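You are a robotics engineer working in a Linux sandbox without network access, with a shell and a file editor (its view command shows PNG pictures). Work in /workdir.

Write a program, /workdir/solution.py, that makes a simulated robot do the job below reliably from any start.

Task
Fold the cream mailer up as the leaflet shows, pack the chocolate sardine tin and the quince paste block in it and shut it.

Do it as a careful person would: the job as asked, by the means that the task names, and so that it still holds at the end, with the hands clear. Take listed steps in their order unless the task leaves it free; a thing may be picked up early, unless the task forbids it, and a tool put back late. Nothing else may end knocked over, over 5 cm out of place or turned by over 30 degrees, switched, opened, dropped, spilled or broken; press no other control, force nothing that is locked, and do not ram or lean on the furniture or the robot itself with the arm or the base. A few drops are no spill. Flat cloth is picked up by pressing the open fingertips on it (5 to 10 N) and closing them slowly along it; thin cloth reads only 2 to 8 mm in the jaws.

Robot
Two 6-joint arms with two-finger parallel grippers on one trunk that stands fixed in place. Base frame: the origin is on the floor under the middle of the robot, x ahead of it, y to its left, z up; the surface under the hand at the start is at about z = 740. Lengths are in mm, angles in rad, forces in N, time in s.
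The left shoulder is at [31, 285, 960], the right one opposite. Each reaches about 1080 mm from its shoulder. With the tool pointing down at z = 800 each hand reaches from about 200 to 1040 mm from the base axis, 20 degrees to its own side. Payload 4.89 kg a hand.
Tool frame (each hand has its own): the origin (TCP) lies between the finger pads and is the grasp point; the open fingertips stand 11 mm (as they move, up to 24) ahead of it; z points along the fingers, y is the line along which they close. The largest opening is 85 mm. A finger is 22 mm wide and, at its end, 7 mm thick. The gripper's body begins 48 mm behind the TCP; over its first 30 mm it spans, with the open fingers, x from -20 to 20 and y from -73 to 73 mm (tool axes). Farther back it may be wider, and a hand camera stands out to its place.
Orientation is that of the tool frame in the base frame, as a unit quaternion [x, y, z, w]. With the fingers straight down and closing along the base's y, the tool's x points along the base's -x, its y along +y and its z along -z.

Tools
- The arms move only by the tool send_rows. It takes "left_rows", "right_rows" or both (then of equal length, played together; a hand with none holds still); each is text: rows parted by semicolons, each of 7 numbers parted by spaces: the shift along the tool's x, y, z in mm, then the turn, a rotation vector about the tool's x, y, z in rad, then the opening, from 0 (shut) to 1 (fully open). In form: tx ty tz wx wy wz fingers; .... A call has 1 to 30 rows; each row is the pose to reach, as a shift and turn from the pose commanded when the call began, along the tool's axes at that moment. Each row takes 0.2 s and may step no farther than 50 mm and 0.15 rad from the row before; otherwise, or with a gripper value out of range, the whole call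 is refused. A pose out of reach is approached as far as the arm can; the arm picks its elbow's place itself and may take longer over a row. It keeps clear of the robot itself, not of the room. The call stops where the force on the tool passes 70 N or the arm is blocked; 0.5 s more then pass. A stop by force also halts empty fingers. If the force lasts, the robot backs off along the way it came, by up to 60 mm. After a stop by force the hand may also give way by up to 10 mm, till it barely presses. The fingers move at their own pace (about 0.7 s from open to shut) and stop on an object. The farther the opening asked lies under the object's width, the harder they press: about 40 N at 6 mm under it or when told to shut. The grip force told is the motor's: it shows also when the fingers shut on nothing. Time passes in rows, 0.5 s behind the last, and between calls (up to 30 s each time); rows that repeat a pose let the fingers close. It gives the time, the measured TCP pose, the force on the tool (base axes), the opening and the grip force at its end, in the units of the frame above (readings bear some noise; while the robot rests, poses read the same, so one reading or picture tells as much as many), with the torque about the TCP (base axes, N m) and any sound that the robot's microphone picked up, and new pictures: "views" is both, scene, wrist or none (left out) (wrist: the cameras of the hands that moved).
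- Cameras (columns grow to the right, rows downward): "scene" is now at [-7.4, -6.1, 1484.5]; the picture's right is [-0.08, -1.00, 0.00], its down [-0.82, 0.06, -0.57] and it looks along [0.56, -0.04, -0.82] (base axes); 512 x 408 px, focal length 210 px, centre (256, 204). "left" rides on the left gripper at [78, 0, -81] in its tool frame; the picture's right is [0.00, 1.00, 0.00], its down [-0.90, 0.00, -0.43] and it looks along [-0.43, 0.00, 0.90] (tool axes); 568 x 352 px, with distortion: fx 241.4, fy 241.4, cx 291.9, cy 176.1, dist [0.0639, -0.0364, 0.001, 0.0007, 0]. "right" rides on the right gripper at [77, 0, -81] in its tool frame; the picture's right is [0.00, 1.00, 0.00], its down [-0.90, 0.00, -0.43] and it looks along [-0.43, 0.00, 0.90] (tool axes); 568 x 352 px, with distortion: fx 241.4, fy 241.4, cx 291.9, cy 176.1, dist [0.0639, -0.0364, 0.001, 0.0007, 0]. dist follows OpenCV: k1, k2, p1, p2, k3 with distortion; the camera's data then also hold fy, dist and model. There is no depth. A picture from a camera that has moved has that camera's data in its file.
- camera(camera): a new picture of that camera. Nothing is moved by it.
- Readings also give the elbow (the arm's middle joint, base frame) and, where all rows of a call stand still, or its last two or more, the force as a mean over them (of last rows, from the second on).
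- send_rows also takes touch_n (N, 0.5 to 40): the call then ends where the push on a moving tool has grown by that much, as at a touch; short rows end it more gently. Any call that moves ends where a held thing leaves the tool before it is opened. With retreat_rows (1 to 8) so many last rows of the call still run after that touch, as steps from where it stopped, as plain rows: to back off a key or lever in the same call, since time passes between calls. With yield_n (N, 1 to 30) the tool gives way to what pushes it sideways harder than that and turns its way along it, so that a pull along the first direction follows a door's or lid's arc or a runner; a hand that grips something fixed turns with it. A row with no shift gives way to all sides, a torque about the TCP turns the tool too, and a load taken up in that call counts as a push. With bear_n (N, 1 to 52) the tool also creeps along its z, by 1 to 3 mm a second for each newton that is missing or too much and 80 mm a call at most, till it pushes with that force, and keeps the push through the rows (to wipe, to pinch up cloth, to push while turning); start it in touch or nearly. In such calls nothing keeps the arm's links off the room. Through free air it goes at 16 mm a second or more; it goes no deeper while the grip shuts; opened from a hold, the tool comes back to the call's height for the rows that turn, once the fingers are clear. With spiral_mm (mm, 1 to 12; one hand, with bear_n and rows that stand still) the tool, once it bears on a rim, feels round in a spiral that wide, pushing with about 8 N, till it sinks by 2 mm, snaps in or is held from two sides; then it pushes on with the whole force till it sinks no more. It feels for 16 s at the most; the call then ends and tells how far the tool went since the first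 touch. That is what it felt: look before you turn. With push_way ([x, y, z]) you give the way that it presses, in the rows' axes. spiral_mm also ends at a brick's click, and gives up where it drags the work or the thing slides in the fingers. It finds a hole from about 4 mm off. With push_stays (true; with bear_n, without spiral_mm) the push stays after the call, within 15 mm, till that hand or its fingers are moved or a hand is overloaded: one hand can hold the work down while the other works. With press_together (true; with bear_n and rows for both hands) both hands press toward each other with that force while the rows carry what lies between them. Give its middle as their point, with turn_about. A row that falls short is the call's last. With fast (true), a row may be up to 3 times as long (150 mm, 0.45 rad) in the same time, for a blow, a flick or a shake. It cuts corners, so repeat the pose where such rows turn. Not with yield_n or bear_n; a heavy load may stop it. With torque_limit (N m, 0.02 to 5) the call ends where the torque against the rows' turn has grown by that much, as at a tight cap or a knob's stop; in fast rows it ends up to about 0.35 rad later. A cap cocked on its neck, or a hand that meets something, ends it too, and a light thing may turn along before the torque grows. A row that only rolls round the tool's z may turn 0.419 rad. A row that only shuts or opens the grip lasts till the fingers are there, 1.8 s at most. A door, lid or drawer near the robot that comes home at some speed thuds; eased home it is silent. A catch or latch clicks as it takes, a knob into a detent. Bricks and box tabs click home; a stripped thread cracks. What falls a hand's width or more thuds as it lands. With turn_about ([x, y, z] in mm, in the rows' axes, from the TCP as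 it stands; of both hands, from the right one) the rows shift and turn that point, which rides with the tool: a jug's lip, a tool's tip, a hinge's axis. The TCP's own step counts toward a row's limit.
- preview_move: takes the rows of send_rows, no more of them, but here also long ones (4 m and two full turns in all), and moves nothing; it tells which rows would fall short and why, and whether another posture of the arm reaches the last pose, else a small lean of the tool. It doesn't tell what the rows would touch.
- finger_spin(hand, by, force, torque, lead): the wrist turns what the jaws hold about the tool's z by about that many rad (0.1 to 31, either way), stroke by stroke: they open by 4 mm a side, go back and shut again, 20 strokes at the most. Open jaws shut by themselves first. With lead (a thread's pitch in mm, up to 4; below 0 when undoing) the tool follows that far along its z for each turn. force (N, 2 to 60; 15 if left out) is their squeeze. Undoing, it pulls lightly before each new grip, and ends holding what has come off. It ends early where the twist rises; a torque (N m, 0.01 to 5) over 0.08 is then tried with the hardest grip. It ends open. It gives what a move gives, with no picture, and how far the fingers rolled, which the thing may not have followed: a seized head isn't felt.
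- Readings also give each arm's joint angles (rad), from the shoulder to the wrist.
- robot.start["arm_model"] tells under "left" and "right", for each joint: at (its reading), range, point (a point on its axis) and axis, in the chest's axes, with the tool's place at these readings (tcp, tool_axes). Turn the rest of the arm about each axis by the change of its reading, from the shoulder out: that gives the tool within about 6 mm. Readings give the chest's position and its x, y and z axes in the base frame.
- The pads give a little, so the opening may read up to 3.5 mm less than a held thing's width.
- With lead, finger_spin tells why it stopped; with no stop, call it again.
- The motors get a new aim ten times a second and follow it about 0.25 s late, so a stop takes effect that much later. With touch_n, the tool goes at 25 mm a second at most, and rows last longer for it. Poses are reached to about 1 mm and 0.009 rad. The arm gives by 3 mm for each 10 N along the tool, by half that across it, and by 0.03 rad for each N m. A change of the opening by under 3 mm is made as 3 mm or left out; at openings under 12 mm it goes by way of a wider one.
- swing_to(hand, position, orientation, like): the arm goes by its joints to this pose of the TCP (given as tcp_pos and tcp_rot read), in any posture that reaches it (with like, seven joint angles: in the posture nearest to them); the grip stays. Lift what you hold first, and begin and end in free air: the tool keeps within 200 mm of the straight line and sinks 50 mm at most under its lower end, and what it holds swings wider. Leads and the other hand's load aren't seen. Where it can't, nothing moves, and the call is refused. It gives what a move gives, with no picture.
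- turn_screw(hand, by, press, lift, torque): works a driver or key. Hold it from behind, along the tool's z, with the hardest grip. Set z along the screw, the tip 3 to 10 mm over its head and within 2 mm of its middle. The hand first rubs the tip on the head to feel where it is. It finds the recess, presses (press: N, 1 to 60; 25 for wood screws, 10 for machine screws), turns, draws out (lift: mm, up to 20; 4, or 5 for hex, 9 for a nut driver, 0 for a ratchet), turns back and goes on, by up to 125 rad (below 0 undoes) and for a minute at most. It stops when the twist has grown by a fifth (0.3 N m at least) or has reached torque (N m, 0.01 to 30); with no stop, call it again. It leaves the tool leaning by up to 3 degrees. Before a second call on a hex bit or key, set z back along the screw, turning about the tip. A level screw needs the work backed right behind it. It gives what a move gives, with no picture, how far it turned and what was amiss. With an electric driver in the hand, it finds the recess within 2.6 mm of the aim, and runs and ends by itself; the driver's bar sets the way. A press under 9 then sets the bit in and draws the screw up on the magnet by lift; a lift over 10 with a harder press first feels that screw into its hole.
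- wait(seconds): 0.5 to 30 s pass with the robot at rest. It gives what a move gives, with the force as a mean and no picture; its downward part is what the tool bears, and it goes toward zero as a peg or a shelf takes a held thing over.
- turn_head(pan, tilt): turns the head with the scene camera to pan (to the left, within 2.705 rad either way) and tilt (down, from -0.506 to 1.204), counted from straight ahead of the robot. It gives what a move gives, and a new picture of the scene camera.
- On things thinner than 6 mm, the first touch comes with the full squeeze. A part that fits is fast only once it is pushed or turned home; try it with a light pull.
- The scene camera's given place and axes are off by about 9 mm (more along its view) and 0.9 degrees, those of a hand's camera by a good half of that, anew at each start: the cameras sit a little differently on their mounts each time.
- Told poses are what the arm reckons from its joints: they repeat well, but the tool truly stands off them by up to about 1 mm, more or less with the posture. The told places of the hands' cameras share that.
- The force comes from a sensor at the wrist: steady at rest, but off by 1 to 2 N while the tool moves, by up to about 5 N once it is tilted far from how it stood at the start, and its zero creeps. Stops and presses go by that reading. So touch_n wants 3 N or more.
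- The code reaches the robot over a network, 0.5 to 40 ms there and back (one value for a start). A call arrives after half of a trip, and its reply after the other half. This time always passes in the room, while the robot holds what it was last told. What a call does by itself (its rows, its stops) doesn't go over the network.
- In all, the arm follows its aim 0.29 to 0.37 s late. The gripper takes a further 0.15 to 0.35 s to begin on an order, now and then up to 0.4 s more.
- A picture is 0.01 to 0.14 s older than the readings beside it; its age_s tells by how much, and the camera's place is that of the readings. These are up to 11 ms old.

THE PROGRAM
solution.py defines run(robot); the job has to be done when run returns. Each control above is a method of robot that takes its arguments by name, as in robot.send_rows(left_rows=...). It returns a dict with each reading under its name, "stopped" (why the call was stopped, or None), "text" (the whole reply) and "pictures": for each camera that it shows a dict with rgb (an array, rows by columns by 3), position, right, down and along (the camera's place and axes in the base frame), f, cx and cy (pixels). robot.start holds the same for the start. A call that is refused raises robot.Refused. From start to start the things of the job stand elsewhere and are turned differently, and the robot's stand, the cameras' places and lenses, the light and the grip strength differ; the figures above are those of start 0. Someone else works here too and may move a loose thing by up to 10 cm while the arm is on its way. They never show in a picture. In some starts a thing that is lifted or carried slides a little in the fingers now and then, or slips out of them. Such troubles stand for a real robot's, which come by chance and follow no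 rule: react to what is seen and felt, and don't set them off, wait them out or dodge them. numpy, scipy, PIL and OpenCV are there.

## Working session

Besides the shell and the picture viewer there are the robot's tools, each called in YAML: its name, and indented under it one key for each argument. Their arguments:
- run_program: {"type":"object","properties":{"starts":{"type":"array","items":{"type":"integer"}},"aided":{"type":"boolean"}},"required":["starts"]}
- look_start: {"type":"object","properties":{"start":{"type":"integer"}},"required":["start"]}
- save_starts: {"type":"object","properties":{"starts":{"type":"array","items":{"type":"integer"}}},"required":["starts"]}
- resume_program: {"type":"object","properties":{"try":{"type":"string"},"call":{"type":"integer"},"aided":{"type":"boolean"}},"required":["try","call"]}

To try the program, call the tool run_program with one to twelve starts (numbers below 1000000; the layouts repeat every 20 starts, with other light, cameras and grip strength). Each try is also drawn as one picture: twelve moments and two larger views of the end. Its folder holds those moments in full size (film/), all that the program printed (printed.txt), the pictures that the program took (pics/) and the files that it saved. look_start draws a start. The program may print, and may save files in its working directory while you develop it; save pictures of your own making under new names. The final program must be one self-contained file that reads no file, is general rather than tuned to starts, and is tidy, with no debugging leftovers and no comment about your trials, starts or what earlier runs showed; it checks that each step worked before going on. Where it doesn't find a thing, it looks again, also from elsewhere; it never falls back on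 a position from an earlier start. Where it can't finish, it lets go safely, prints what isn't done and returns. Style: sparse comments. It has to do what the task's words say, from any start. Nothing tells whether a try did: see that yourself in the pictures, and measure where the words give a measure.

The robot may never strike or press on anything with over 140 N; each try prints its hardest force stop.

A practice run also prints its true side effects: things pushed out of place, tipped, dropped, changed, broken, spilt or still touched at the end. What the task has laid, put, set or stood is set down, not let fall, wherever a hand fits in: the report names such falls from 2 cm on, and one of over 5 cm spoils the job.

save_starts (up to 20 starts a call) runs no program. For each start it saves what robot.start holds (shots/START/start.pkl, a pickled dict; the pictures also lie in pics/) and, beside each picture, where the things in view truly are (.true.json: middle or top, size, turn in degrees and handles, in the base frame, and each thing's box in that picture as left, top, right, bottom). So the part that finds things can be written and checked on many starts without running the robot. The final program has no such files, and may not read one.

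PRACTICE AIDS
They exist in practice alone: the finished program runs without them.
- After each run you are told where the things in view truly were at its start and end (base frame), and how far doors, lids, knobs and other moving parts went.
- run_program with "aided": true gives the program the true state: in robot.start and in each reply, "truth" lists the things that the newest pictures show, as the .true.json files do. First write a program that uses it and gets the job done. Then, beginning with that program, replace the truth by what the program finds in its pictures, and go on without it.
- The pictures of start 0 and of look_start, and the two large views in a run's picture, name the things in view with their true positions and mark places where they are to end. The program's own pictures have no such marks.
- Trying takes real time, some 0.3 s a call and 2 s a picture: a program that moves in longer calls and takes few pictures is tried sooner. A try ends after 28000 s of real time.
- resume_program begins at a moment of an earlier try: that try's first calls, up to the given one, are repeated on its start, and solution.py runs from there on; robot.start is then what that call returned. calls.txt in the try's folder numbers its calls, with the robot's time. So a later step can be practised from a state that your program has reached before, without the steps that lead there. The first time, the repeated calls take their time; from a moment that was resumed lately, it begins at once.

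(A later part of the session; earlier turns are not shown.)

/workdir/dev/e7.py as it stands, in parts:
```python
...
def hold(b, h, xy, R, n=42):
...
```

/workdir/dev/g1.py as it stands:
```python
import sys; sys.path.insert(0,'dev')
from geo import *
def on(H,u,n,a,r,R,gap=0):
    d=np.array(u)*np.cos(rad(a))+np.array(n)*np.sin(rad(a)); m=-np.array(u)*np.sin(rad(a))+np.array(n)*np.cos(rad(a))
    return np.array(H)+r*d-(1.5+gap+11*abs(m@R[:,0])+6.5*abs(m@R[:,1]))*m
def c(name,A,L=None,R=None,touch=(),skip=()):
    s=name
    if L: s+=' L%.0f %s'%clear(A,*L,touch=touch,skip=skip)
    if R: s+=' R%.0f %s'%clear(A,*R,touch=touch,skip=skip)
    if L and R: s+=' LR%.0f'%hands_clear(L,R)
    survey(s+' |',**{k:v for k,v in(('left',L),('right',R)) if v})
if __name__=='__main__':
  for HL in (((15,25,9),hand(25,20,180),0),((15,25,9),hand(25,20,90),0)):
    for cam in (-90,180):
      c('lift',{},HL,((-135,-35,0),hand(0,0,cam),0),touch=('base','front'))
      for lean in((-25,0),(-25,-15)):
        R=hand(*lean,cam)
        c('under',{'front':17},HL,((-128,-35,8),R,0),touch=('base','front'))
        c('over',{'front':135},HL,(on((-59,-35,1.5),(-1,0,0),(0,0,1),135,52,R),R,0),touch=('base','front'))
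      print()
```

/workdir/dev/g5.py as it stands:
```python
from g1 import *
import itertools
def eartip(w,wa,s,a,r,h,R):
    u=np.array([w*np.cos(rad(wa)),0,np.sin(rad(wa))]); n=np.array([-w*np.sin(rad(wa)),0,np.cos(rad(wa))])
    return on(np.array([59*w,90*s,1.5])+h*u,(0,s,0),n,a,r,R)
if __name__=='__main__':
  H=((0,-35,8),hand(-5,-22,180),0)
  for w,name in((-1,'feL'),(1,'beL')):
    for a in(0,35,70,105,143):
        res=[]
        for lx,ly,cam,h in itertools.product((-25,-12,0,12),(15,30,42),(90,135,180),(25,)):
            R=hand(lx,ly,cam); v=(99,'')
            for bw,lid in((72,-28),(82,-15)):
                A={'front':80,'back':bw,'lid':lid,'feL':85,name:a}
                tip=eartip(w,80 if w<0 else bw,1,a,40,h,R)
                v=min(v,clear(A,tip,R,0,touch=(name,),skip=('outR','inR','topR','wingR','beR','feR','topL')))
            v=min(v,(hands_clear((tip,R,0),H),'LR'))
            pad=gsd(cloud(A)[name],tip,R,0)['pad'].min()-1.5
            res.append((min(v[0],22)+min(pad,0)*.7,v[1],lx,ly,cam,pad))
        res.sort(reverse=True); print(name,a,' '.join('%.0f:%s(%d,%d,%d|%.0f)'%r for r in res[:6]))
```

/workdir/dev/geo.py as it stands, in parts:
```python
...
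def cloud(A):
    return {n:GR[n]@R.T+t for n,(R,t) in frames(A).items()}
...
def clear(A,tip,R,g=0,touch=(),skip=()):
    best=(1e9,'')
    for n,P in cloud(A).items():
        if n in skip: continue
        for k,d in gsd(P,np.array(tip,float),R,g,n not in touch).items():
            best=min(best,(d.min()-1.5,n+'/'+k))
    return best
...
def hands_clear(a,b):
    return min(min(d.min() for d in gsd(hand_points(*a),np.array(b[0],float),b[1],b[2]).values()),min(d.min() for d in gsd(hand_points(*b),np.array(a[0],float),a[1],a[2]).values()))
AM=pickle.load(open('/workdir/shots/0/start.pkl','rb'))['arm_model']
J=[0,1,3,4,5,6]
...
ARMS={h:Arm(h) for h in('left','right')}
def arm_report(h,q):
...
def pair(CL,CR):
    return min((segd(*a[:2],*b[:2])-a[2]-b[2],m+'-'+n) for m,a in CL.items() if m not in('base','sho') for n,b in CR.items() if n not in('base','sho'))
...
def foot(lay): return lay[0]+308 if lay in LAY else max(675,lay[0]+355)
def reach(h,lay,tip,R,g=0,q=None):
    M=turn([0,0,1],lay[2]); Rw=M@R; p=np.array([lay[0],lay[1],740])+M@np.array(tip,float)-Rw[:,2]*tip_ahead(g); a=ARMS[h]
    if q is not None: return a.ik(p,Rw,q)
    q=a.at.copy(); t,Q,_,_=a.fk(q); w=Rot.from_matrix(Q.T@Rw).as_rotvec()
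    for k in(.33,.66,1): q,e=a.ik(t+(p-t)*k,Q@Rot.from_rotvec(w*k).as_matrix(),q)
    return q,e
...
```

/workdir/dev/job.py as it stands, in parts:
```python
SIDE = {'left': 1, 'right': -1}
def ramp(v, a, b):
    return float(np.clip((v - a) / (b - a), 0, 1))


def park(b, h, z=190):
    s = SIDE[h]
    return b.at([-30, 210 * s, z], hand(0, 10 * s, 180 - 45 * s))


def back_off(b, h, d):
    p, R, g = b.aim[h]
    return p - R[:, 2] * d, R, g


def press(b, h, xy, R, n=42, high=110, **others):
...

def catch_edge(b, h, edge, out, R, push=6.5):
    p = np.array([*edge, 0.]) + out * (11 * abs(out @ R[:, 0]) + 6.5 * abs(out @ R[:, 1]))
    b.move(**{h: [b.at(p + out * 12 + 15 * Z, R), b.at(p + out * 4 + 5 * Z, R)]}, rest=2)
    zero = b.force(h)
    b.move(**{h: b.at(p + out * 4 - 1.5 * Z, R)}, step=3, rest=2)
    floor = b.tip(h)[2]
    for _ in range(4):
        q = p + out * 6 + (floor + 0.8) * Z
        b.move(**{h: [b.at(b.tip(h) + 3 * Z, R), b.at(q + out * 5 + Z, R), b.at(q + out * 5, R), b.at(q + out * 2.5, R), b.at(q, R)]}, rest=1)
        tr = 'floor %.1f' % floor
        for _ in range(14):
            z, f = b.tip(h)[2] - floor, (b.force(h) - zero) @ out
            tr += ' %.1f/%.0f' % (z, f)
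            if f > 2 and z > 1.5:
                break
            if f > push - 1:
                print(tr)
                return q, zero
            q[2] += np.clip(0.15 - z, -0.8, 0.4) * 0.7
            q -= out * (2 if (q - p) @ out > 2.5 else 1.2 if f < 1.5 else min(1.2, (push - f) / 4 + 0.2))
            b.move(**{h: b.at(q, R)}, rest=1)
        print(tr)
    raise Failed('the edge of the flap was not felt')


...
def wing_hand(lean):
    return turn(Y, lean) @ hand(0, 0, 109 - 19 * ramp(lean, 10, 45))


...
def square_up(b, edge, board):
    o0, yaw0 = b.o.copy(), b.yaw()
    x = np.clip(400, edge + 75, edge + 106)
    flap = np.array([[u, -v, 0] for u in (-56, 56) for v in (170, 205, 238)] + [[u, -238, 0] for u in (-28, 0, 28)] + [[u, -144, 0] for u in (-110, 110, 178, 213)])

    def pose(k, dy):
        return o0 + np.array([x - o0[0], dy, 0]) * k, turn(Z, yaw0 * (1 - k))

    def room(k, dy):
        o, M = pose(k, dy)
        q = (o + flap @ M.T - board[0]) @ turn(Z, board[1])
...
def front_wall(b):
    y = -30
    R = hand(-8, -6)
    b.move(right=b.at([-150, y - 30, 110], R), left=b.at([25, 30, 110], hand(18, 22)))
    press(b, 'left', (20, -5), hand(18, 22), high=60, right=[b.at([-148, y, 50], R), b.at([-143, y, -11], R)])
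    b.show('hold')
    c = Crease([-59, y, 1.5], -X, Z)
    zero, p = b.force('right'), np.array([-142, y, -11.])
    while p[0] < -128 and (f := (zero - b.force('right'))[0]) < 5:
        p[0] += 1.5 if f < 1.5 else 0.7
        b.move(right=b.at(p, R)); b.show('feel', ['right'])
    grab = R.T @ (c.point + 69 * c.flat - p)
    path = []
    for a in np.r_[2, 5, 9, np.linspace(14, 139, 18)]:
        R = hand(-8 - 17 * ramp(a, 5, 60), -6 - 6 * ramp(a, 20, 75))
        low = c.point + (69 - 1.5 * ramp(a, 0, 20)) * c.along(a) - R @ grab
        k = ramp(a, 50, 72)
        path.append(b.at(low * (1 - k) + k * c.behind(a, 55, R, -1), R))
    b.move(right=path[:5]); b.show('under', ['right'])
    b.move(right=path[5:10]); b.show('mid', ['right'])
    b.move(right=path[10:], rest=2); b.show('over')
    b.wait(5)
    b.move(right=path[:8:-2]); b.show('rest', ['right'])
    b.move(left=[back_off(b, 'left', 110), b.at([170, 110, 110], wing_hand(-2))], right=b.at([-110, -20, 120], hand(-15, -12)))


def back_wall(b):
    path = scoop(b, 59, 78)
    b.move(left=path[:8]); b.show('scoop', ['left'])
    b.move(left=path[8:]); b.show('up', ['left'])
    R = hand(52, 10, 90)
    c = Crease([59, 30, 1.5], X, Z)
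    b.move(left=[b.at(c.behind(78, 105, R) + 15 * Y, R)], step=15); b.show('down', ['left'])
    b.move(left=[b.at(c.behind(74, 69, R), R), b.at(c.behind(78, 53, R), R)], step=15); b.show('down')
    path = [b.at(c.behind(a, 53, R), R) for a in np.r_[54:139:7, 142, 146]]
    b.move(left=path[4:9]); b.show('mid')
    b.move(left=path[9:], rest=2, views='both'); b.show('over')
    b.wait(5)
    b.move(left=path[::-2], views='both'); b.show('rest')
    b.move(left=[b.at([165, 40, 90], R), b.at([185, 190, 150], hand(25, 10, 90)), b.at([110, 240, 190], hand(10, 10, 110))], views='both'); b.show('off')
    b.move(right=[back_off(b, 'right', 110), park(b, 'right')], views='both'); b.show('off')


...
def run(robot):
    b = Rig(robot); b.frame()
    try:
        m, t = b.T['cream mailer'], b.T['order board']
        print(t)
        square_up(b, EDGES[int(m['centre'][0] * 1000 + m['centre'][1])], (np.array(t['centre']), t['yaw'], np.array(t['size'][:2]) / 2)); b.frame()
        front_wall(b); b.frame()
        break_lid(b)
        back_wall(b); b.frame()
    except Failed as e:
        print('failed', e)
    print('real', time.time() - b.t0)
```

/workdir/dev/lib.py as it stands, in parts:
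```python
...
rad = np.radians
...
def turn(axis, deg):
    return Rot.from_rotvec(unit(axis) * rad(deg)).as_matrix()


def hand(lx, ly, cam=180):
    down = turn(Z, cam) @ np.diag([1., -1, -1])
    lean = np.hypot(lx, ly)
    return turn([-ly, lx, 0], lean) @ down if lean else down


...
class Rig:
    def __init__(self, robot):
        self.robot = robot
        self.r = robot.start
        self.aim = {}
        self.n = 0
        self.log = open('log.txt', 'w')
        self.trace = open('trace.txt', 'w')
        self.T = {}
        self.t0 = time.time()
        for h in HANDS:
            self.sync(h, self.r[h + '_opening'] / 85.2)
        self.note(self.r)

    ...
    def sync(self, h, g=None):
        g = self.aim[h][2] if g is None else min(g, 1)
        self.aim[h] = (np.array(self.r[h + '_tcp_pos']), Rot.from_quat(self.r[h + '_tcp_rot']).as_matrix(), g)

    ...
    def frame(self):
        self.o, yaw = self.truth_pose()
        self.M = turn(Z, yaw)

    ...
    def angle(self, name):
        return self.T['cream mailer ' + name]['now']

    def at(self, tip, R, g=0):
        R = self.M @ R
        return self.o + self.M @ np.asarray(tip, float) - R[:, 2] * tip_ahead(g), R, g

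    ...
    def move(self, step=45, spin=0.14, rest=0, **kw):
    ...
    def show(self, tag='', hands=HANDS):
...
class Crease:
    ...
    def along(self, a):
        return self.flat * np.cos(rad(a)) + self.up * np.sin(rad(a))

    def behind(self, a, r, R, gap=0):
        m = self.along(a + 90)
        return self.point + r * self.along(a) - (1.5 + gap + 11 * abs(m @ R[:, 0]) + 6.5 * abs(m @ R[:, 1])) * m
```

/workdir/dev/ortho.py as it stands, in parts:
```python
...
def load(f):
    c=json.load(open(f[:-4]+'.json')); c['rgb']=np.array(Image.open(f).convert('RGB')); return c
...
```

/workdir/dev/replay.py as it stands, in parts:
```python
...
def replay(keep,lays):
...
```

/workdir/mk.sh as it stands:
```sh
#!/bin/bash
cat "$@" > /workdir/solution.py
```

```bash
cd /workdir
python3 - <<'E'
s=open('dev/job.py').read()
a=s.index('EDGES =')
new='''def hold(b, h, **others):
    s = SIDE[h]
    press(b, h, (0, 35 * s), hand(-5, 22 * s), **others)


def release(b, h, **others):
    p, R, g = b.aim[h]
    p = p + (b.r[h + '_tcp_pos'][2] + 3 - p[2]) * Z
    b.move(**{h: [(p, R, g), (p - R[:, 2] * 115, R, g)]}, **others)


def ear(b, h, w, wall):
    s = SIDE[h]
    c = Crease([59 * w, 0, 1.5], w * X, Z)
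    c = Crease(c.point + 25 * c.along(wall) + 90 * s * Y, s * Y, c.along(wall + 90))

    def pose(a, off=0):
        k = ramp(a, 0, 143)
        R = hand(12 - 24 * k, (42 - 7 * k) * s, 180 - 45 * (1 - k) * s) if w > 0 else hand(-22 + 32 * k, 34 * s)
        return b.at(c.behind(a, 40, R) + off, R)

    b.move(**{h: [pose(-20, 50 * s * Y + 45 * Z), pose(-20)] + [pose(a) for a in (-5, 10, 25, 40)]}); b.show('ear', [h])
    b.move(**{h: [pose(a) for a in np.linspace(52, 143, 8)]}, rest=12); b.show('over')
    b.move(**{h: [pose(a) for a in (120, 95, 70)] + [pose(70, 60 * s * Y + 45 * Z)]}); b.show('rest', [h])


def ears(b, h):
    ear(b, h, 1, b.angle('back wall'))
    ear(b, h, -1, b.angle('front wall'))


def break_sides(b, h):
    s, wall = SIDE[h], b.angle('front wall')
    R = hand(wall - 90, 0, 180 - 90 * s)
    c = Crease([-59, 0, 1.5], -X, Z)
    p = c.point + 34 * c.along(wall)
    wide = lambda q: (*b.at(q, R)[:2], 0.45)
    b.move(**{h: [wide(p + 75 * c.along(wall)), wide(p)]}, rest=1)
    b.move(**{h: b.at(p, R)}); b.show('pinch', [h])
    for side in (-s, s):
        o = np.array([0, 93 * side, 1.5])
        path = [b.at(o + turn(X, -a * side) @ (p - o) + (1 + a / 4.5) * Z, turn(X, -a * side) @ R) for a in range(0, 41, 5)]
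        b.move(**{h: path}, rest=4, views='scene'); b.show('rolled', [h])
        b.move(**{h: path[::-1]}); b.show('back', [h])
    b.move(**{h: b.at(p, R)})
    b.move(**{h: wide(p)})
    b.move(**{h: wide(p + 85 * c.along(wall))}); b.show('off', [h])


def side_wall(b, h):
    s = SIDE[h]

    def pose(y, z, lean, w=0):
        R = hand(0, lean * s)
        return b.at(np.array([0, y * s, z]) + R[:, 1] * s * w / 2, R, w / 85)

    def arc(y, z, r, a, off):
        a = rad(a)
        return y + r * np.cos(a) + off * np.sin(a), z + r * np.sin(a) - off * np.cos(a)

    b.move(**{h: [pose(262, 90, 35), pose(255, 9, 40), pose(235, 8, 40), pose(222, 9, 40)]}); b.show('under', [h])
    b.move(**{h: [pose(*arc(93, 1.5, 124, a, 7), 40) for a in (10, 16, 24, 33, 42, 51, 60)]}); b.show('lift', [h])
    b.move(**{h: [pose(*arc(93, 1.5, 122, a, 8), 40 - 18 * k, 62 * k) for a, k in zip((66, 72, 78, 84, 90, 96), np.linspace(1 / 6, 1, 6))]}, rest=2); b.show('up', [h])
    roll = [pose(*arc(93, 70.5, 50 + 5 * k, 90 + 90 * k, 8 - 6.5 * ramp(k, 0.2, 0.8)), 22 - 7 * k, 62) for k in np.linspace(0.2, 1, 9)]
    b.move(**{h: roll[:4]}); b.show('roll', [h])
    b.move(**{h: roll[4:]}, views='scene'); b.show('flat', [h])
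    b.move(**{h: [pose(36, 62, 13, 62), pose(35, 52, 10, 62)]}); b.show('down', [h])
    b.move(**{h: [pose(34, 42, 6, 62), pose(34, 32, 3, 62)]}, views='both'); b.show('down', [h])
    for w in (52, 42, 32, 23, 15):
        b.move(**{h: pose(95.5 - w, 27, 0, w)}, rest=2); b.show('w%d' % w, [h])
    b.move(**{h: pose(89.5, 25, 0, 0)}, rest=5, views='both'); b.show('shut %.1f' % b.r[h + '_opening'])
    b.move(**{h: pose(89.5 - 15, 30, 0, 30)}, rest=3); b.show('open', [h])
    b.move(**{h: pose(89.5 - 15, 130, 0, 30)}, views='both'); b.show('off', [h])


'''
s=s[:a]+new+s[a:]
s=s.replace("""        m, t = b.T['cream mailer'], b.T['order board']
        print(t)
""","""        m, t, q = b.T['cream mailer'], b.T['chocolate sardine tin'], b.T['quince paste block']
        t = dict(centre=(np.array(t['centre']) + q['centre']) / 2, yaw=t['yaw'] + 4, size=[140, 180])
""")
s=s.replace("    b.move(left=[back_off(b, 'left', 110), b.at([170, 110, 110], wing_hand(-2))], right=b.at([-110, -20, 120], hand(-15, -12)))","    release(b, 'left', right=b.at([-120, -30, 110], hand(-15, -12)))")
s=s.replace("    b.move(right=[back_off(b, 'right', 110), park(b, 'right')], views='both'); b.show('off')\n","    release(b, 'right')\n")
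open('dev/job.py','w').write(s)
E
cat > dev/e9.py <<'E'


def run(robot):
    b = Rig(robot); b.frame()
    b.T.setdefault('cream mailer front wall', {'now': 80})
    try:
        release(b, 'right'); b.show('up')
        hold(b, 'right', high=60); b.frame()
        ears(b, 'left')
        release(b, 'right')
        hold(b, 'left', right=b.at([60, -190, 110], hand(5, -30, 215))); b.frame()
        ears(b, 'right')
        release(b, 'left', right=b.at([-60, -150, 130], hand(0, -15, 240)))
        b.move(left=b.at([0, 290, 200], hand(0, 15)))
        break_sides(b, 'right'); b.frame()
        b.move(right=b.at([0, -200, 150], hand(0, -25)))
        hold(b, 'left')
        side_wall(b, 'right')
    except Failed as e:
        print('failed', e)
    print('real', time.time() - b.t0)
E
./mk.sh dev/lib.py dev/job.py dev/e9.py; tail -4 runs/029_start12/calls.txt | cut -c1-150
```

```text
44 87.5 s wait
45 89.8 s send_rows
46 92.4 s send_rows
47 95.0 s send_rows
```

resume_program:
  try: "029_start12"
  call: 46
  aided: true

```text
start 12: the program ran to its end; ended at 110 s after 8 calls; force stops 0; side effects: parcel is still touched; picture: runs/030_start12/film.png
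truly, at the start (base frame, mm): cream mailer middle [451.0, 231.0, 741.0], turned -126.0 degrees; chocolate sardine tin middle [509.0, -100.0, 758.0], turned -54.0 degrees; cream mailer inside top [455.0, 229.0, 743.0], turned -126.0 degrees; quince paste block middle [437.0, -161.0, 758.0], turned -47.0 degrees; cream mailer left inner wall middle [572.0, 395.0, 741.0], turned to 0.0 degrees (shut 90.0, open 0.0); cream mailer left wall top middle [550.0, 365.0, 741.0], turned to 0.0 degrees (shut 90.0, open 0.0); cream mailer left outer wall middle [528.0, 334.0, 741.0], turned to -0.0 degrees (shut 90.0, open 0.0); cream mailer left front ear middle [447.0, 380.0, 741.0], turned to -0.0 degrees (shut 90.0, open 0.0); order board middle [473.0, -131.0, 744.0], turned -50.0 degrees; cream mailer left back ear middle [595.0, 270.0, 741.0], turned to 0.0 degrees (shut 90.0, open 0.0); cream mailer front wall middle [377.0, 287.0, 741.0], turned to 0.0 degrees (shut 90.0, open 0.0); cream mailer right lid wing middle [537.0, 34.0, 741.0], turned to 0.0 degrees (shut 90.0, open 0.0); cream mailer back wall middle [527.0, 176.0, 741.0], turned to -0.0 degrees (shut 90.0, open 0.0); cream mailer left lid wing middle [665.0, 208.0, 741.0], turned to 0.0 degrees (shut 90.0, open 0.0); cream mailer right back ear middle [456.0, 83.0, 741.0], turned to 0.0 degrees (shut 90.0, open 0.0); cream mailer tuck flap middle [671.0, 69.0, 741.0], turned to -0.0 degrees (shut 90.0, open 0.0)
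truly, at the end (base frame, mm): cream mailer middle [364.0, 232.0, 741.0], turned -91.0 degrees; cream mailer inside top [368.0, 232.0, 743.0], turned -91.0 degrees; quince paste block middle [437.0, -161.0, 758.0], turned -47.0 degrees; cream mailer front wall middle [299.0, 233.0, 775.0], turned to 79.5 degrees (shut 90.0, open 0.0); cream mailer back wall middle [436.0, 231.0, 774.0], turned to 67.9 degrees (shut 90.0, open 0.0); cream mailer right outer wall middle [362.0, 104.0, 742.0], turned to 0.0 degrees (shut 90.0, open 0.0); cream mailer left front ear middle [301.0, 350.0, 774.0], turned to -1.0 degrees (shut 90.0, open 0.0); cream mailer right front ear middle [297.0, 117.0, 774.0], turned to -1.0 degrees (shut 90.0, open 0.0); cream mailer right back ear middle [435.0, 115.0, 772.0], turned to -1.0 degrees (shut 90.0, open 0.0); cream mailer left inner wall middle [368.0, 435.0, 742.0], turned to 0.0 degrees (shut 90.0, open 0.0); cream mailer left wall top middle [367.0, 398.0, 742.0], turned to -0.0 degrees (shut 90.0, open 0.0); cream mailer left outer wall middle [366.0, 360.0, 742.0], turned to 0.0 degrees (shut 90.0, open 0.0); cream mailer right wall top middle [362.0, 67.0, 742.0], turned to -0.0 degrees (shut 90.0, open 0.0); cream mailer left back ear middle [414.0, 328.0, 782.0], turned to 76.5 degrees (shut 90.0, open 0.0); cream mailer lid middle [490.0, 230.0, 846.0], turned to -22.9 degrees (shut 90.0, open 0.0); cream mailer right inner wall middle [361.0, 29.0, 742.0], turned to -0.0 degrees (shut 90.0, open 0.0)
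truly, parts that move: cream mailer left inner wall turns from 90 (shut) to 0 (open) degrees: 0 at the start, 0 to 0 on the way, 0 at the end; cream mailer left wall top turns from 90 (shut) to 0 (open) degrees: 0 at the start, 0 to 0 on the way, -0 at the end; cream mailer left outer wall turns from 90 (shut) to 0 (open) degrees: -0 at the start, -0 to -0 on the way, 0 at the end; cream mailer left front ear turns from 90 (shut) to 0 (open) degrees: -0 at the start, -4.3 to -0 on the way, -1 at the end; cream mailer left back ear turns from 90 (shut) to 0 (open) degrees: 0 at the start, -5.5 to 138 on the way, 76.5 at the end; cream mailer front wall turns from 90 (shut) to 0 (open) degrees: 0 at the start, 0 to 136.8 on the way, 79.5 at the end; cream mailer right lid wing turns from 90 (shut) to 0 (open) degrees: 0 at the start, 0 to 0 on the way, -0 at the end; cream mailer back wall turns from 90 (shut) to 0 (open) degrees: -0 at the start, -0 to 137.6 on the way, 67.9 at the end
#1 94s up L[110.1 239.4 189.0] F[1.0 0.3 0.1] R[-43.7 -9.9 95.0] F[-1.5 1.3 0.8] M[-1.6 -1.8 -0.0] t0 bw=72 fw=80 lbe=-1 lfe=-1 lwing=1 l=-23 rbe=-1
#5 102s ear L[49.2 127.5 31.1] F[1.4 -0.3 -1.2] M[0.0 0.0 -0.0] t0 bw=81 fw=80 lbe=37 lfe=-1 lwing=1 l=-23 rbe=-1
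#6 106s over L[34.6 65.1 35.9] F[0.6 0.7 -0.1] R[2.2 -33.1 3.3] F[-9.4 -9.8 57.9] M[0.0 0.0 -0.0] t0 bw=70 fw=80 lbe=138 lfe=-1 lwing=1 l=-23 rbe=-1
#7 108s rest L[31.8 170.3 81.9] F[0.5 -0.2 -0.8] M[0.0 0.0 -0.0] t0 bw=68 fw=80 lbe=76 lfe=-1 lwing=1 l=-23 rbe=-1
  #8 left hand out of reach, approached as far as the arm can: row 4 (row 4: the arm would meet the robot's body; short by 36.0 mm and 0.122 rad)
failed out of reach
real 34.66415858268738
```

```bash
cd /workdir; grep -E "^---|right_contact_force|right_tcp_pos|mean" runs/030_start12/log.txt | head -32 | cut -c1-120; python3 dev/replay.py runs/030_start12 2 8 364,232,0 333,135,0 460,290,0 400,80,0 460,160,0
```

```text
--- call 1
right_tcp_pos: [313.8, 218.7, 856.6]
right_contact_force: [-1.5, 1.3, 0.8]
--- call 2
right_tcp_pos: [364.0, 190.0, 765.7]
right_contact_force: [-3.3, 0.9, 16.8]
--- call 3
right_tcp_pos: [363.9, 189.6, 765.2]
right_contact_force: [-10.3, -7.3, 57.1]
--- call 4
right_tcp_pos: [364.0, 189.6, 765.2]
right_contact_force: [-10.0, -10.1, 58.0]
--- call 5
right_tcp_pos: [364.0, 189.7, 765.2]
right_contact_force: [-10.0, -10.6, 58.3]
--- call 6
left_mean force: [0.62, 0.73, -0.06]
right_tcp_pos: [364.1, 189.8, 765.2]
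right_contact_force: [-9.5, -10.0, 57.6]
right_mean force: [-9.56, -9.65, 57.85]
--- call 7
right_tcp_pos: [364.1, 189.8, 765.2]
right_contact_force: [-9.5, -9.2, 57.4]
--- call 8
right_tcp_pos: [364.1, 189.8, 765.2]
right_contact_force: [-9.5, -9.1, 57.6]
Lik  calls 8: 333/135=-70 400/80=-16
Ljoint q2 calls 6,7,8: 364/232=-26 333/135=-24 460/290=8 400/80=-51 460/160=-24
Lplat cam calls 8: 364/232=9
Lself base-w1 calls 8: 364/232=-31 333/135=3 400/80=-49
Lself sho-grip calls 8: 364/232=6
Lself sho-w2 calls 8: 364/232=-67 333/135=-65
Lself sho-w3 calls 8: 364/232=-49 333/135=-78
Lself upper-w2 calls 6,7,8: 333/135=12 460/290=14 400/80=-89 460/160=-49
pair elbow-w3 calls 8: 364/232=-12 333/135=-68
```

View /workdir/runs/030_start12/film.png

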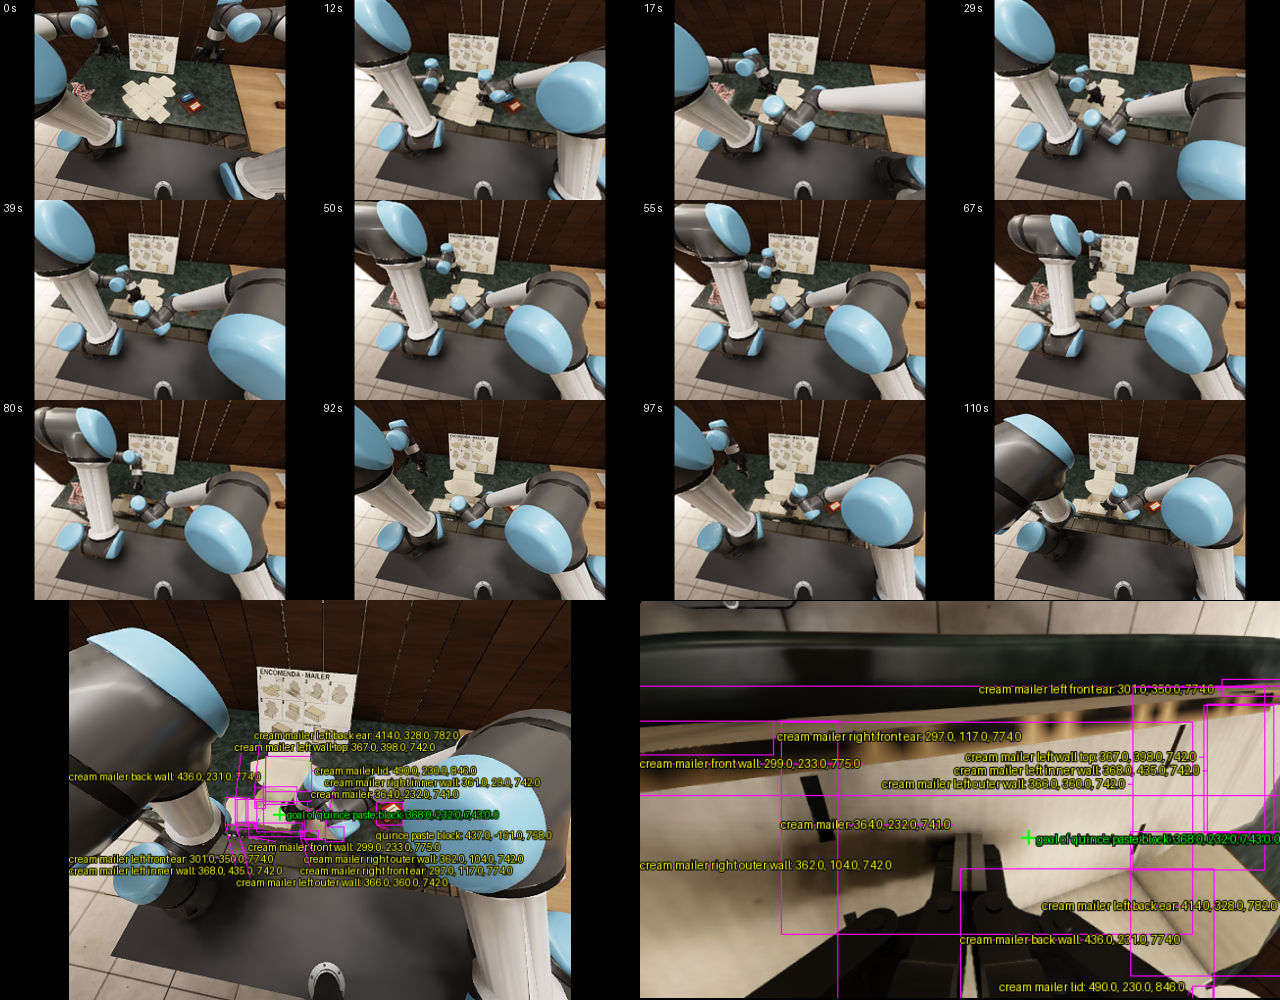

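```bash
cd /workdir; grep -E "left_joint" runs/030_start12/log.txt | tail -5; cd dev; python3 - <<'E'
from geo import *
print(ARMS['left'].rng.round(2).tolist())
from g5 import eartip
for a,R in((143,hand(-12,35,180)),(70,hand(0,38,157))):
    q,e=reach('left',(364,232,0),eartip(1,73,1,a,40,25,R),R); print(q.round(2),e,arm_report('left',q)[0])
E
```

```text
left_joint angles: [-0.487, 0.021, 0.0, 2.012, 1.798, 1.506, -1.737]
left_joint angles: [-0.623, 0.255, 0.0, 2.405, 2.121, 1.089, -1.34]
left_joint angles: [-0.578, 0.115, 0.0, 2.73, 2.644, 0.949, -0.654]
left_joint angles: [-0.773, 0.042, 0.0, 2.424, 1.946, 1.119, -1.309]
left_joint angles: [-1.274, -0.405, 0.0, 2.779, 1.81, 1.147, -1.522]
[[-2.97, 2.97], [-1.66, 1.95], [0.03, 2.86], [-1.15, 4.76], [-2.97, 2.97], [-3.05, 3.05]]
[-0.58  0.11  2.75  2.68  0.95 -0.64] 0.023186917317087948 {'joint': (np.float64(23.138488985257677), 'q2'), 'sing': (np.float64(132.46583646216405), 'wrist'), 'self': (np.float64(39.995069740990175), 'upper-w2'), 'plat': (np.float64(133.36941135886718), 'cam'), 'table': (np.float64(176.28255781443238), 'w2')}
[-0.65  0.14  2.55  2.25  1.06 -1.17] 8.324071598053706e-05 {'joint': (np.float64(62.294458608614974), 'q2'), 'sing': (np.float64(144.1742582950967), 'wrist'), 'self': (np.float64(74.47515531844397), 'fore-w3'), 'plat': (np.float64(157.4518161088319), 'cam'), 'table': (np.float64(174.1431857835654), 'w2')}
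```

```bash
cd /workdir/dev; cat > g6.py <<'E'
from g5 import *
CANON=[(367,231,0),(361,219,0),(342,135,0),(351,104,0),(381,80,0),(415,290,0),(453,276,0),(455,184,0)]
def arms(**poses):
    w=(99,'')
    t=np.linspace(0,1,8)[:,None]
    for lay in CANON:
        C={}
        for h,p in poses.items():
            q,e=reach(h,lay,*p); r,C[h]=arm_report(h,q)
            if e>1: return (-99,'ik')
            def leaf(P):
                d=P[:,[0,2]]-[foot(lay),740]; u=np.array([.589,.808]); k=np.clip(d@u,0,328)
                return (np.linalg.norm(d-k[:,None]*u,axis=1)*np.where((d@[-.808,.589]<0)&(d[:,1]<265),-1,1)).min()
            r['leaf']=min((leaf(C[h][n][0]+(C[h][n][1]-C[h][n][0])*t)-C[h][n][2],n) for n in('fore','w1','w2','w3','cam','grip'))
            for k,v in r.items(): w=min(w,(v[0]-(26 if k=='self' else 0),h[0]+v[1]))
        if len(C)==2:
            v=pair(C['left'],C['right']); w=min(w,(v[0]-26,'P'+v[1]))
    return w
if __name__=='__main__':
  from multiprocessing import Pool
  H=((0,-35,8),hand(-5,-22,180),0)
  def f(a):
    w,name,a,lx,ly,cam=a
    R=hand(lx,ly,cam); v=(99,'')
    for bw,lid in((72,-28),(82,-15)):
        A={'front':80,'back':bw,'lid':lid,'beL':80,name:a}
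        tip=eartip(w,80 if w<0 else bw,1,a,40,25,R)
        v=min(v,clear(A,tip,R,0,touch=(name,),skip=('outR','inR','topR','wingR','beR','feR','topL')))
    v=min(v,(hands_clear((tip,R,0),H),'LR'))
    pad=gsd(cloud(A)[name],tip,R,0)['pad'].min()-1.5
    if v[0]<-2: return (-99,'',lx,ly,cam,pad,0,0)
    u=arms(left=(tip,R,0),right=H)
    return (min(v[0],10)+min(pad,0)*.5+min(u[0],20)*.6,v[1]+'%.0f'%v[0],lx,ly,cam,pad,u[1],u[0])
  with Pool() as p:
   for w,name,aa in((-1,'feL',(-15,0,45,90,143)),(1,'beL',(105,143))):
    for a in aa:
        res=p.map(f,[(w,name,a,*q) for q in itertools.product((-20,-10,0,10,20),(-10,0,10,20,30),(90,135,180,225))])
        res.sort(reverse=True); print(name,a,' '.join('%.0f:%s(%d,%d,%d|%.0f)%s%.0f'%r for r in res[:4]))
E
nproc; time python3 g6.py
```

```text
2
feL -15 16:feL/link7(20,30,90|-8)lq234 14:feL/link6(20,30,180|-7)lsho-cam23 14:feL/link6(20,30,135|-8)lq232 13:feL/link5(20,30,225|-8)lsho-cam26
feL 0 15:feL/link7(20,30,90|-7)lq238 15:feL/link6(20,30,225|-7)lsho-cam35 15:feL/link6(20,30,180|-6)lsho-cam30 14:feL/link5(20,30,135|-7)lq236
feL 45 22:feL/link11(10,30,180|1)lupper-w223 22:feL/link10(10,30,135|0)lupper-w224 21:feL/link10(10,30,90|-1)lupper-w223 21:feL/link10(20,30,180|-2)lfore-w349
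feL 90 22:feL/link14(10,20,135|1)lq245 22:beL/link17(10,30,135|2)lq239 22:beL/link15(10,30,225|2)lq239 22:beL/link14(10,30,90|1)lq239
feL 143 22:feL/link14(10,30,180|2)Pgrip-grip32 22:feL/link13(10,30,225|0)lq238 22:feL/link10(10,20,225|1)Pgrip-grip28 22:beL/link15(20,20,225|0)Pgrip-grip30
beL 105 22:beL/link14(0,30,135|1)lq236 22:beL/link12(0,30,225|0)lq236 22:beL/link11(0,30,180|-0)lq236 21:beL/link9(0,20,135|1)lq242
beL 143 19:beL/link7(-10,10,90|1)lupper-w225 18:beL/link10(-10,20,180|2)lupper-w214 18:wingL/link6(0,30,135|1)lq242 18:beL/link9(-10,20,135|0)lupper-w214
real	0m20.145s
user	0m37.391s
sys	0m0.093s
```

```bash
cd /workdir; cat > dev/dry.py <<'E'
"dry.py 'code' : run stage code on a mock robot (no physics) and replay its rows on the canonical layouts"
import sys, os, pickle, io, contextlib; sys.path.insert(0,'/workdir/dev')
import numpy as np
from scipy.spatial.transform import Rotation as Rot
import replay, g6
ns={}; exec(open('/workdir/solution.py').read(),ns)
class Mock:
    def __init__(s):
        s.start=dict(pickle.load(open('/workdir/shots/0/start.pkl','rb'))); s.r=s.start; s.r['truth']=[]
    def send_rows(s,**k):
        s.r=dict(s.r,stopped=None,text='',time=s.r['time']+.5)
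        for h in('left','right'):
            if h+'_rows' in k:
                rows=k[h+'_rows'].split(';'); v=np.array(rows[-1].split(),float); R=Rot.from_quat(s.r[h+'_tcp_rot'])
                s.r[h+'_tcp_pos']=np.array(s.r[h+'_tcp_pos'])+R.apply(v[:3]); s.r[h+'_tcp_rot']=(R*Rot.from_rotvec(v[3:6])).as_quat(); s.r[h+'_opening']=85*v[6]
        s.r['time']+=.2*len(rows)
        return s.r
    def wait(s,seconds): s.r=dict(s.r,time=s.r['time']+seconds); return s.r
os.chdir('/tmp')
Rig=ns['Rig']; marks=[]
def frame(b): b.o=np.array([400,150,740.]); b.M=np.eye(3)
Rig.frame=frame; Rig.show=lambda b,tag='',*a: marks.append('%d:%s'%(b.n,tag)); Rig.angle=lambda b,n:{'front wall':80,'back wall':72}.get(n,0)
ns['catch_edge']=lambda b,h,edge,out,R,push=6:(np.array([*edge,0.])+out*6.5,np.zeros(3))
b=Rig(Mock()); b.frame()
b.move(left=b.at([0,230,170],ns['hand'](5,10)),right=b.at([0,-230,170],ns['hand'](5,-10))); n0=b.n
with contextlib.redirect_stdout(io.StringIO()): exec(sys.argv[1],dict(ns,b=b))
print('%.0f s'%b.r['time'],' '.join(marks))
keep=[]
for r in np.loadtxt('trace.txt'):
    if r[0]>n0 and (not keep or np.abs((r-keep[-1])[1:]*np.tile([1,1,1,200,200,200,0],2)).max()>22): keep.append(r)
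replay.replay(keep,g6.CANON)
E
python3 - <<'E'
s=open('dev/job.py').read()
s=s.replace("press(b, h, (0, 35 * s), hand(-5, 22 * s), **others)","press(b, h, (0, 35 * s), hand(5 * s, 22 * s), **others)")
s=s.replace("(p - R[:, 2] * 115, R, g)]}, **others)","(p + 40 * Z, R, g), (p + 40 * Z - R[:, 2] * 75, R, g)]}, **others)\n    if np.linalg.norm(b.aim[h][0] - b.r[h + '_tcp_pos']) > 4:\n        b.sync(h)")
s=s.replace("R = hand(12 - 24 * k, (42 - 7 * k) * s, 180 - 45 * (1 - k) * s) if w > 0 else hand(-22 + 32 * k, 34 * s)\n        return b.at(c.behind(a, 40, R) + off, R)",
 "R = hand(12 - 15 * k, (42 - 14 * k) * s, 180 - (45 - 15 * k) * s) if w > 0 else hand(18 - 8 * ramp(a, 0, 45), 31 * s, 180 - 30 * s)\n        return b.at(c.behind(a, 41, R) + off - 5 * k * Z, R)")
s=s.replace("[pose(-20, 50 * s * Y + 45 * Z), pose(-20)] + [pose(a) for a in (-5, 10, 25, 40)]","[pose(-25, 55 * s * Y + 25 * Z), pose(-25)] + [pose(a) for a in (-8, 10, 25, 40)]")
s=s.replace("[pose(70, 60 * s * Y + 45 * Z)]","[pose(65, 55 * s * Y + 25 * Z)]")
s=s.replace("np.linspace(52, 143, 8)]}, rest=12)","np.linspace(52, 148, 8)]}, rest=12)")
open('dev/job.py','w').write(s)
E
./mk.sh dev/lib.py dev/job.py
python3 dev/dry.py "hold(b,'right'); ears(b,'left'); release(b,'right'); hold(b,'left',right=b.at([60, -190, 110], hand(5, -30, 215))); ears(b,'right')"
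python3 dev/dry.py "b.move(left=b.at([50, 290, 200], hand(10, 15))); break_sides(b,'right')"
python3 dev/dry.py "hold(b,'left'); side_wall(b,'right')"
python3 dev/dry.py "hold(b,'right'); side_wall(b,'left')"
python3 dev/dry.py "front_wall(b); break_lid(b); back_wall(b)"
```

```text
48 s 5:ear 6:over 7:rest 8:ear 9:over 10:rest 15:ear 16:over 17:rest 18:ear 19:over 20:rest
20 s 4:pinch 5:rolled 6:back 7:rolled 8:back 11:off
Rik  calls 5: 415/290=-517 453/276=-282
Rjoint q3 calls 6,7,8,11: 415/290=-750
pair upper-w2 calls 3,5,6,11: 367/231=-16 361/219=-19 342/135=4 351/104=29 415/290=1 453/276=35
pair upper-w3 calls 3,5,6,11: 367/231=26 361/219=17
28 s 5:under 6:lift 7:up 8:roll 9:flat 10:down 11:down 12:w52 13:w42 14:w32 15:w23 16:w15 17:shut 0.0 18:open 19:off
28 s 5:under 6:lift 7:up 8:roll 9:flat 10:down 11:down 12:w52 13:w42 14:w32 15:w23 16:w15 17:shut 0.0 18:open 19:off
64 s 5:hold 6:feel 7:feel 8:feel 9:feel 10:feel 11:feel 12:feel 13:feel 14:feel 15:feel 16:under 17:mid 18:over 20:rest 25:broke 26:rest 27:scoop 28:up 29:down 30:down 31:mid 32:over 34:rest 35:off
pair cam-grip calls 18: 367/231=31 361/219=31 342/135=31 351/104=31 381/80=31 415/290=31 453/276=31 455/184=31
pair upper-cam calls 2,3,21,22: 415/290=15
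pair upper-w3 calls 3,16,17,18,20,21: 415/290=21
```

```bash
cd /workdir; python3 - <<'E'
s=open('dev/job.py').read()
a=s.index('def break_sides'); e=s.index('def side_wall')
s=s[:a]+'''def break_side(b, h, **others):
    s, wall = SIDE[h], b.angle('front wall')
    R = hand(wall - 90, 0, 180 - 90 * s)
    c = Crease([-59, 35 * s, 1.5], -X, Z)
    p, o = c.point + 34 * c.along(wall), np.array([0, 93 * s, 1.5])
    wide = lambda q: (*b.at(q, R)[:2], 0.45)
    b.move(**{h: wide(p + 75 * c.along(wall))}, **others)
    b.move(**{h: wide(p)})
    b.move(**{h: b.at(p, R)}); b.show('pinch', [h])
    path = [b.at(o + turn(X, -a * s) @ (p - o) + (1 + a / 4.5) * Z, turn(X, -a * s) @ R) for a in range(0, 41, 5)]
    b.move(**{h: path}, rest=4, views='scene'); b.show('rolled', [h])
    b.move(**{h: path[::-1] + [b.at(p, R)]})
    b.move(**{h: wide(p)})
    b.move(**{h: wide(p + 85 * c.along(wall))}); b.show('off', [h])


'''+s[e:]
s=s.replace("x = np.clip(400, edge + 75, edge + 106)","x = np.clip(400 + 0.6 * max(o0[1] - 200, 0), edge + 75, edge + 106)")
s=s.replace("    return b.at([-30, 210 * s, z], hand(0, 10 * s, 180 - 45 * s))","    return b.at([30, 220 * s, z], hand(8, 15 * s, 180 - 45 * s))")
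open('dev/job.py','w').write(s)
s=open('dev/g6.py').read().replace('(415,290,0)','(446,290,0)'); open('dev/g6.py','w').write(s)
E
cat > dev/e9.py <<'E'


def run(robot):
    b = Rig(robot); b.frame()
    b.T.setdefault('cream mailer front wall', {'now': 80})
    b.T.setdefault('cream mailer back wall', {'now': 73})
    try:
        hold(b, 'right'); b.frame()
        ears(b, 'left')
        release(b, 'right')
        hold(b, 'left', right=park(b, 'right', 120)); b.frame()
        ears(b, 'right')
        release(b, 'left', right=b.at([-60, -140, 130], hand(0, -15, 240)))
        break_side(b, 'right', left=park(b, 'left')); b.frame()
        break_side(b, 'left', right=park(b, 'right')); b.frame()
        hold(b, 'left'); b.frame()
        side_wall(b, 'right')
    except Failed as e:
        print('failed', e)
    print('real', time.time() - b.t0)
E
./mk.sh dev/lib.py dev/job.py dev/e9.py
python3 dev/dry.py "break_side(b,'right',left=park(b,'left')); break_side(b,'left',right=park(b,'right')); hold(b,'left')"
python3 dev/dry.py "front_wall(b)"
```

```text
31 s 4:pinch 5:rolled 8:off 11:pinch 12:rolled 15:off
Ljoint q2 calls 10,12,13,15: 367/231=-10 361/219=-12 342/135=-20 351/104=-23 381/80=-8
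Lself base-w1 calls 12,13: 367/231=-21 361/219=-25 342/135=-39 351/104=-43
Lself upper-w2 calls 10,12,13,15: 367/231=-15 361/219=-15 342/135=-16 351/104=-26 381/80=-18
30 s 5:hold 6:feel 7:feel 8:feel 9:feel 10:feel 11:feel 12:feel 13:feel 14:feel 15:feel 16:under 17:mid 18:over 20:rest
pair cam-grip calls 18: 367/231=31 361/219=31 342/135=31 351/104=31 381/80=31 446/290=31 453/276=31 455/184=31
```

```bash
cd /workdir; python3 - <<'E'
s=open('dev/job.py').read()
s=s.replace("def break_side(b, h, **others):","def break_side(b, h, lean=0, **others):")
s=s.replace("R = hand(wall - 90, 0, 180 - 90 * s)\n    c = Crease([-59, 35","R = turn(Y, wall - 90) @ hand(0, lean, 180 - 90 * s)\n    c = Crease([-59, 35")
open('dev/job.py','w').write(s)
E
./mk.sh dev/lib.py dev/job.py dev/e9.py
for l in -15 -25 -35; do echo $l; python3 dev/dry.py "break_side(b,'left',$l,right=park(b,'right'))"; done
```

```text
-15
14 s 4:pinch 5:rolled 8:off
Ljoint q2 calls 5,6: 367/231=-4 361/219=-5 342/135=-11 351/104=-3
Lself base-w1 calls 5,6: 367/231=-8 361/219=-11 342/135=-22
Lself upper-w2 calls 5,6: 367/231=1 361/219=2 342/135=3 351/104=-8 381/80=27
-25
14 s 4:pinch 5:rolled 8:off
Ljoint q2 calls 5,6: 367/231=1 361/219=-1 342/135=4
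Lself base-w1 calls 5: 367/231=-0 361/219=-3
Lself upper-w2 calls 5,6: 367/231=7 361/219=7 342/135=6 351/104=27
-35
14 s 4:pinch 5:rolled 8:off
Ljoint q2 calls 5: 367/231=8 361/219=8
Lself fore-cam calls 2,3,6,8: 367/231=26 361/219=28 446/290=28 453/276=27 455/184=26
Lself upper-w2 calls 5,6: 367/231=13 361/219=13
```

```bash
cd /workdir; python3 - <<'E'
s=open('dev/job.py').read()
a=s.index('def break_side('); e=s.index('def side_wall')
s=s[:a]+'''def break_sides(b, h, sides, lean, cam, y, **others):
    wall = b.angle('front wall')
    R = turn(Y, wall - 90) @ hand(0, lean, cam)
    c = Crease([-59, y, 1.5], -X, Z)
    p = c.point + 34 * c.along(wall)
    wide = lambda q: (*b.at(q, R)[:2], 0.45)
    b.move(**{h: wide(p + 75 * c.along(wall))}, **others)
    b.move(**{h: wide(p)})
    b.move(**{h: b.at(p, R)}); b.show('pinch', [h])
    for s in sides:
        o = np.array([0, 93 * s, 1.5])
        path = [b.at(o + turn(X, -a * s) @ (p - o) + (1 + a / 4.5) * Z, turn(X, -a * s) @ R) for a in range(0, 41, 5)]
        b.move(**{h: path}, rest=4, views='scene'); b.show('rolled', [h])
        b.move(**{h: path[::-1] + [b.at(p, R)]})
    b.move(**{h: wide(p)})
    b.move(**{h: wide(p + 85 * c.along(wall))}); b.show('off', [h])


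'''+s[e:]
open('dev/job.py','w').write(s)
E
./mk.sh dev/lib.py dev/job.py dev/e9.py
for a in "'right',(1,-1),-25,270,0" "'right',(1,-1),-25,270,-30" "'right',(1,),-35,270,20" "'right',(1,),-40,270,40" "'left',(1,),-20,270,35"; do echo $a; python3 dev/dry.py "b.move(left=b.at([120,330,200],hand(10,15,135))) if 'right' in \"$a\" else 0; break_sides(b,$a)"; done
```

```text
'right',(1,-1),-25,270,0
21 s 5:pinch 6:rolled 8:rolled 11:off
pair upper-w2 calls 6: 367/231=1 361/219=3 446/290=27
pair upper-w3 calls 6,7: 367/231=13 361/219=14
'right',(1,-1),-25,270,-30
21 s 5:pinch 6:rolled 8:rolled 11:off
Rplat w2 calls 8: 342/135=4 351/104=8
Rself fore-w3 calls 8: 351/104=36
pair upper-w2 calls 6: 446/290=36
pair upper-w3 calls 6,7: 367/231=8 361/219=10
'right',(1,),-35,270,20
16 s 5:pinch 6:rolled 9:off
pair upper-w2 calls 6: 367/231=5 361/219=7 446/290=32
pair upper-w3 calls 6,7: 367/231=31 361/219=34
'right',(1,),-40,270,40
16 s 5:pinch 6:rolled 9:off
pair upper-w2 calls 6: 367/231=11 361/219=13
'left',(1,),-20,270,35
14 s 4:pinch 5:rolled 8:off
Ljoint q2 calls 5,6: 367/231=-1 361/219=-3 342/135=-4 351/104=6
Lself base-w1 calls 5: 367/231=-3 361/219=-8
Lself upper-w2 calls 5,6: 367/231=-2 361/219=-3 342/135=-9 351/104=9
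```

```bash
cd /workdir; for p in "[150,420,200]" "[100,450,200]"; do python3 dev/dry.py "b.move(left=b.at($p,hand(10,0,180))); break_sides(b,'right',(1,-1),-24,270,0)"; done
python3 - <<'E'
s=open('dev/e9.py').read()
s=s.replace("""        break_side(b, 'right', left=park(b, 'left')); b.frame()
        break_side(b, 'left', right=park(b, 'right')); b.frame()
        hold(b, 'left'); b.frame()
""","""        break_sides(b, 'right', (1, -1), -24, 270, 0, left=b.at([100, 450, 200], hand(10, 0))); b.frame()
        hold(b, 'left', right=park(b, 'right')); b.frame()
""")
open('dev/e9.py','w').write(s)
E
./mk.sh dev/lib.py dev/job.py dev/e9.py
```

```text
21 s 5:pinch 6:rolled 8:rolled 11:off
pair upper-w2 calls 6,7: 367/231=-6 446/290=19 453/276=31
pair upper-w3 calls 6,7: 367/231=5 361/219=-6 342/135=32
21 s 5:pinch 6:rolled 8:rolled 11:off
pair upper-w2 calls 6: 367/231=-6 446/290=24 453/276=35
pair upper-w3 calls 6,7: 367/231=6 361/219=-5 342/135=31
```

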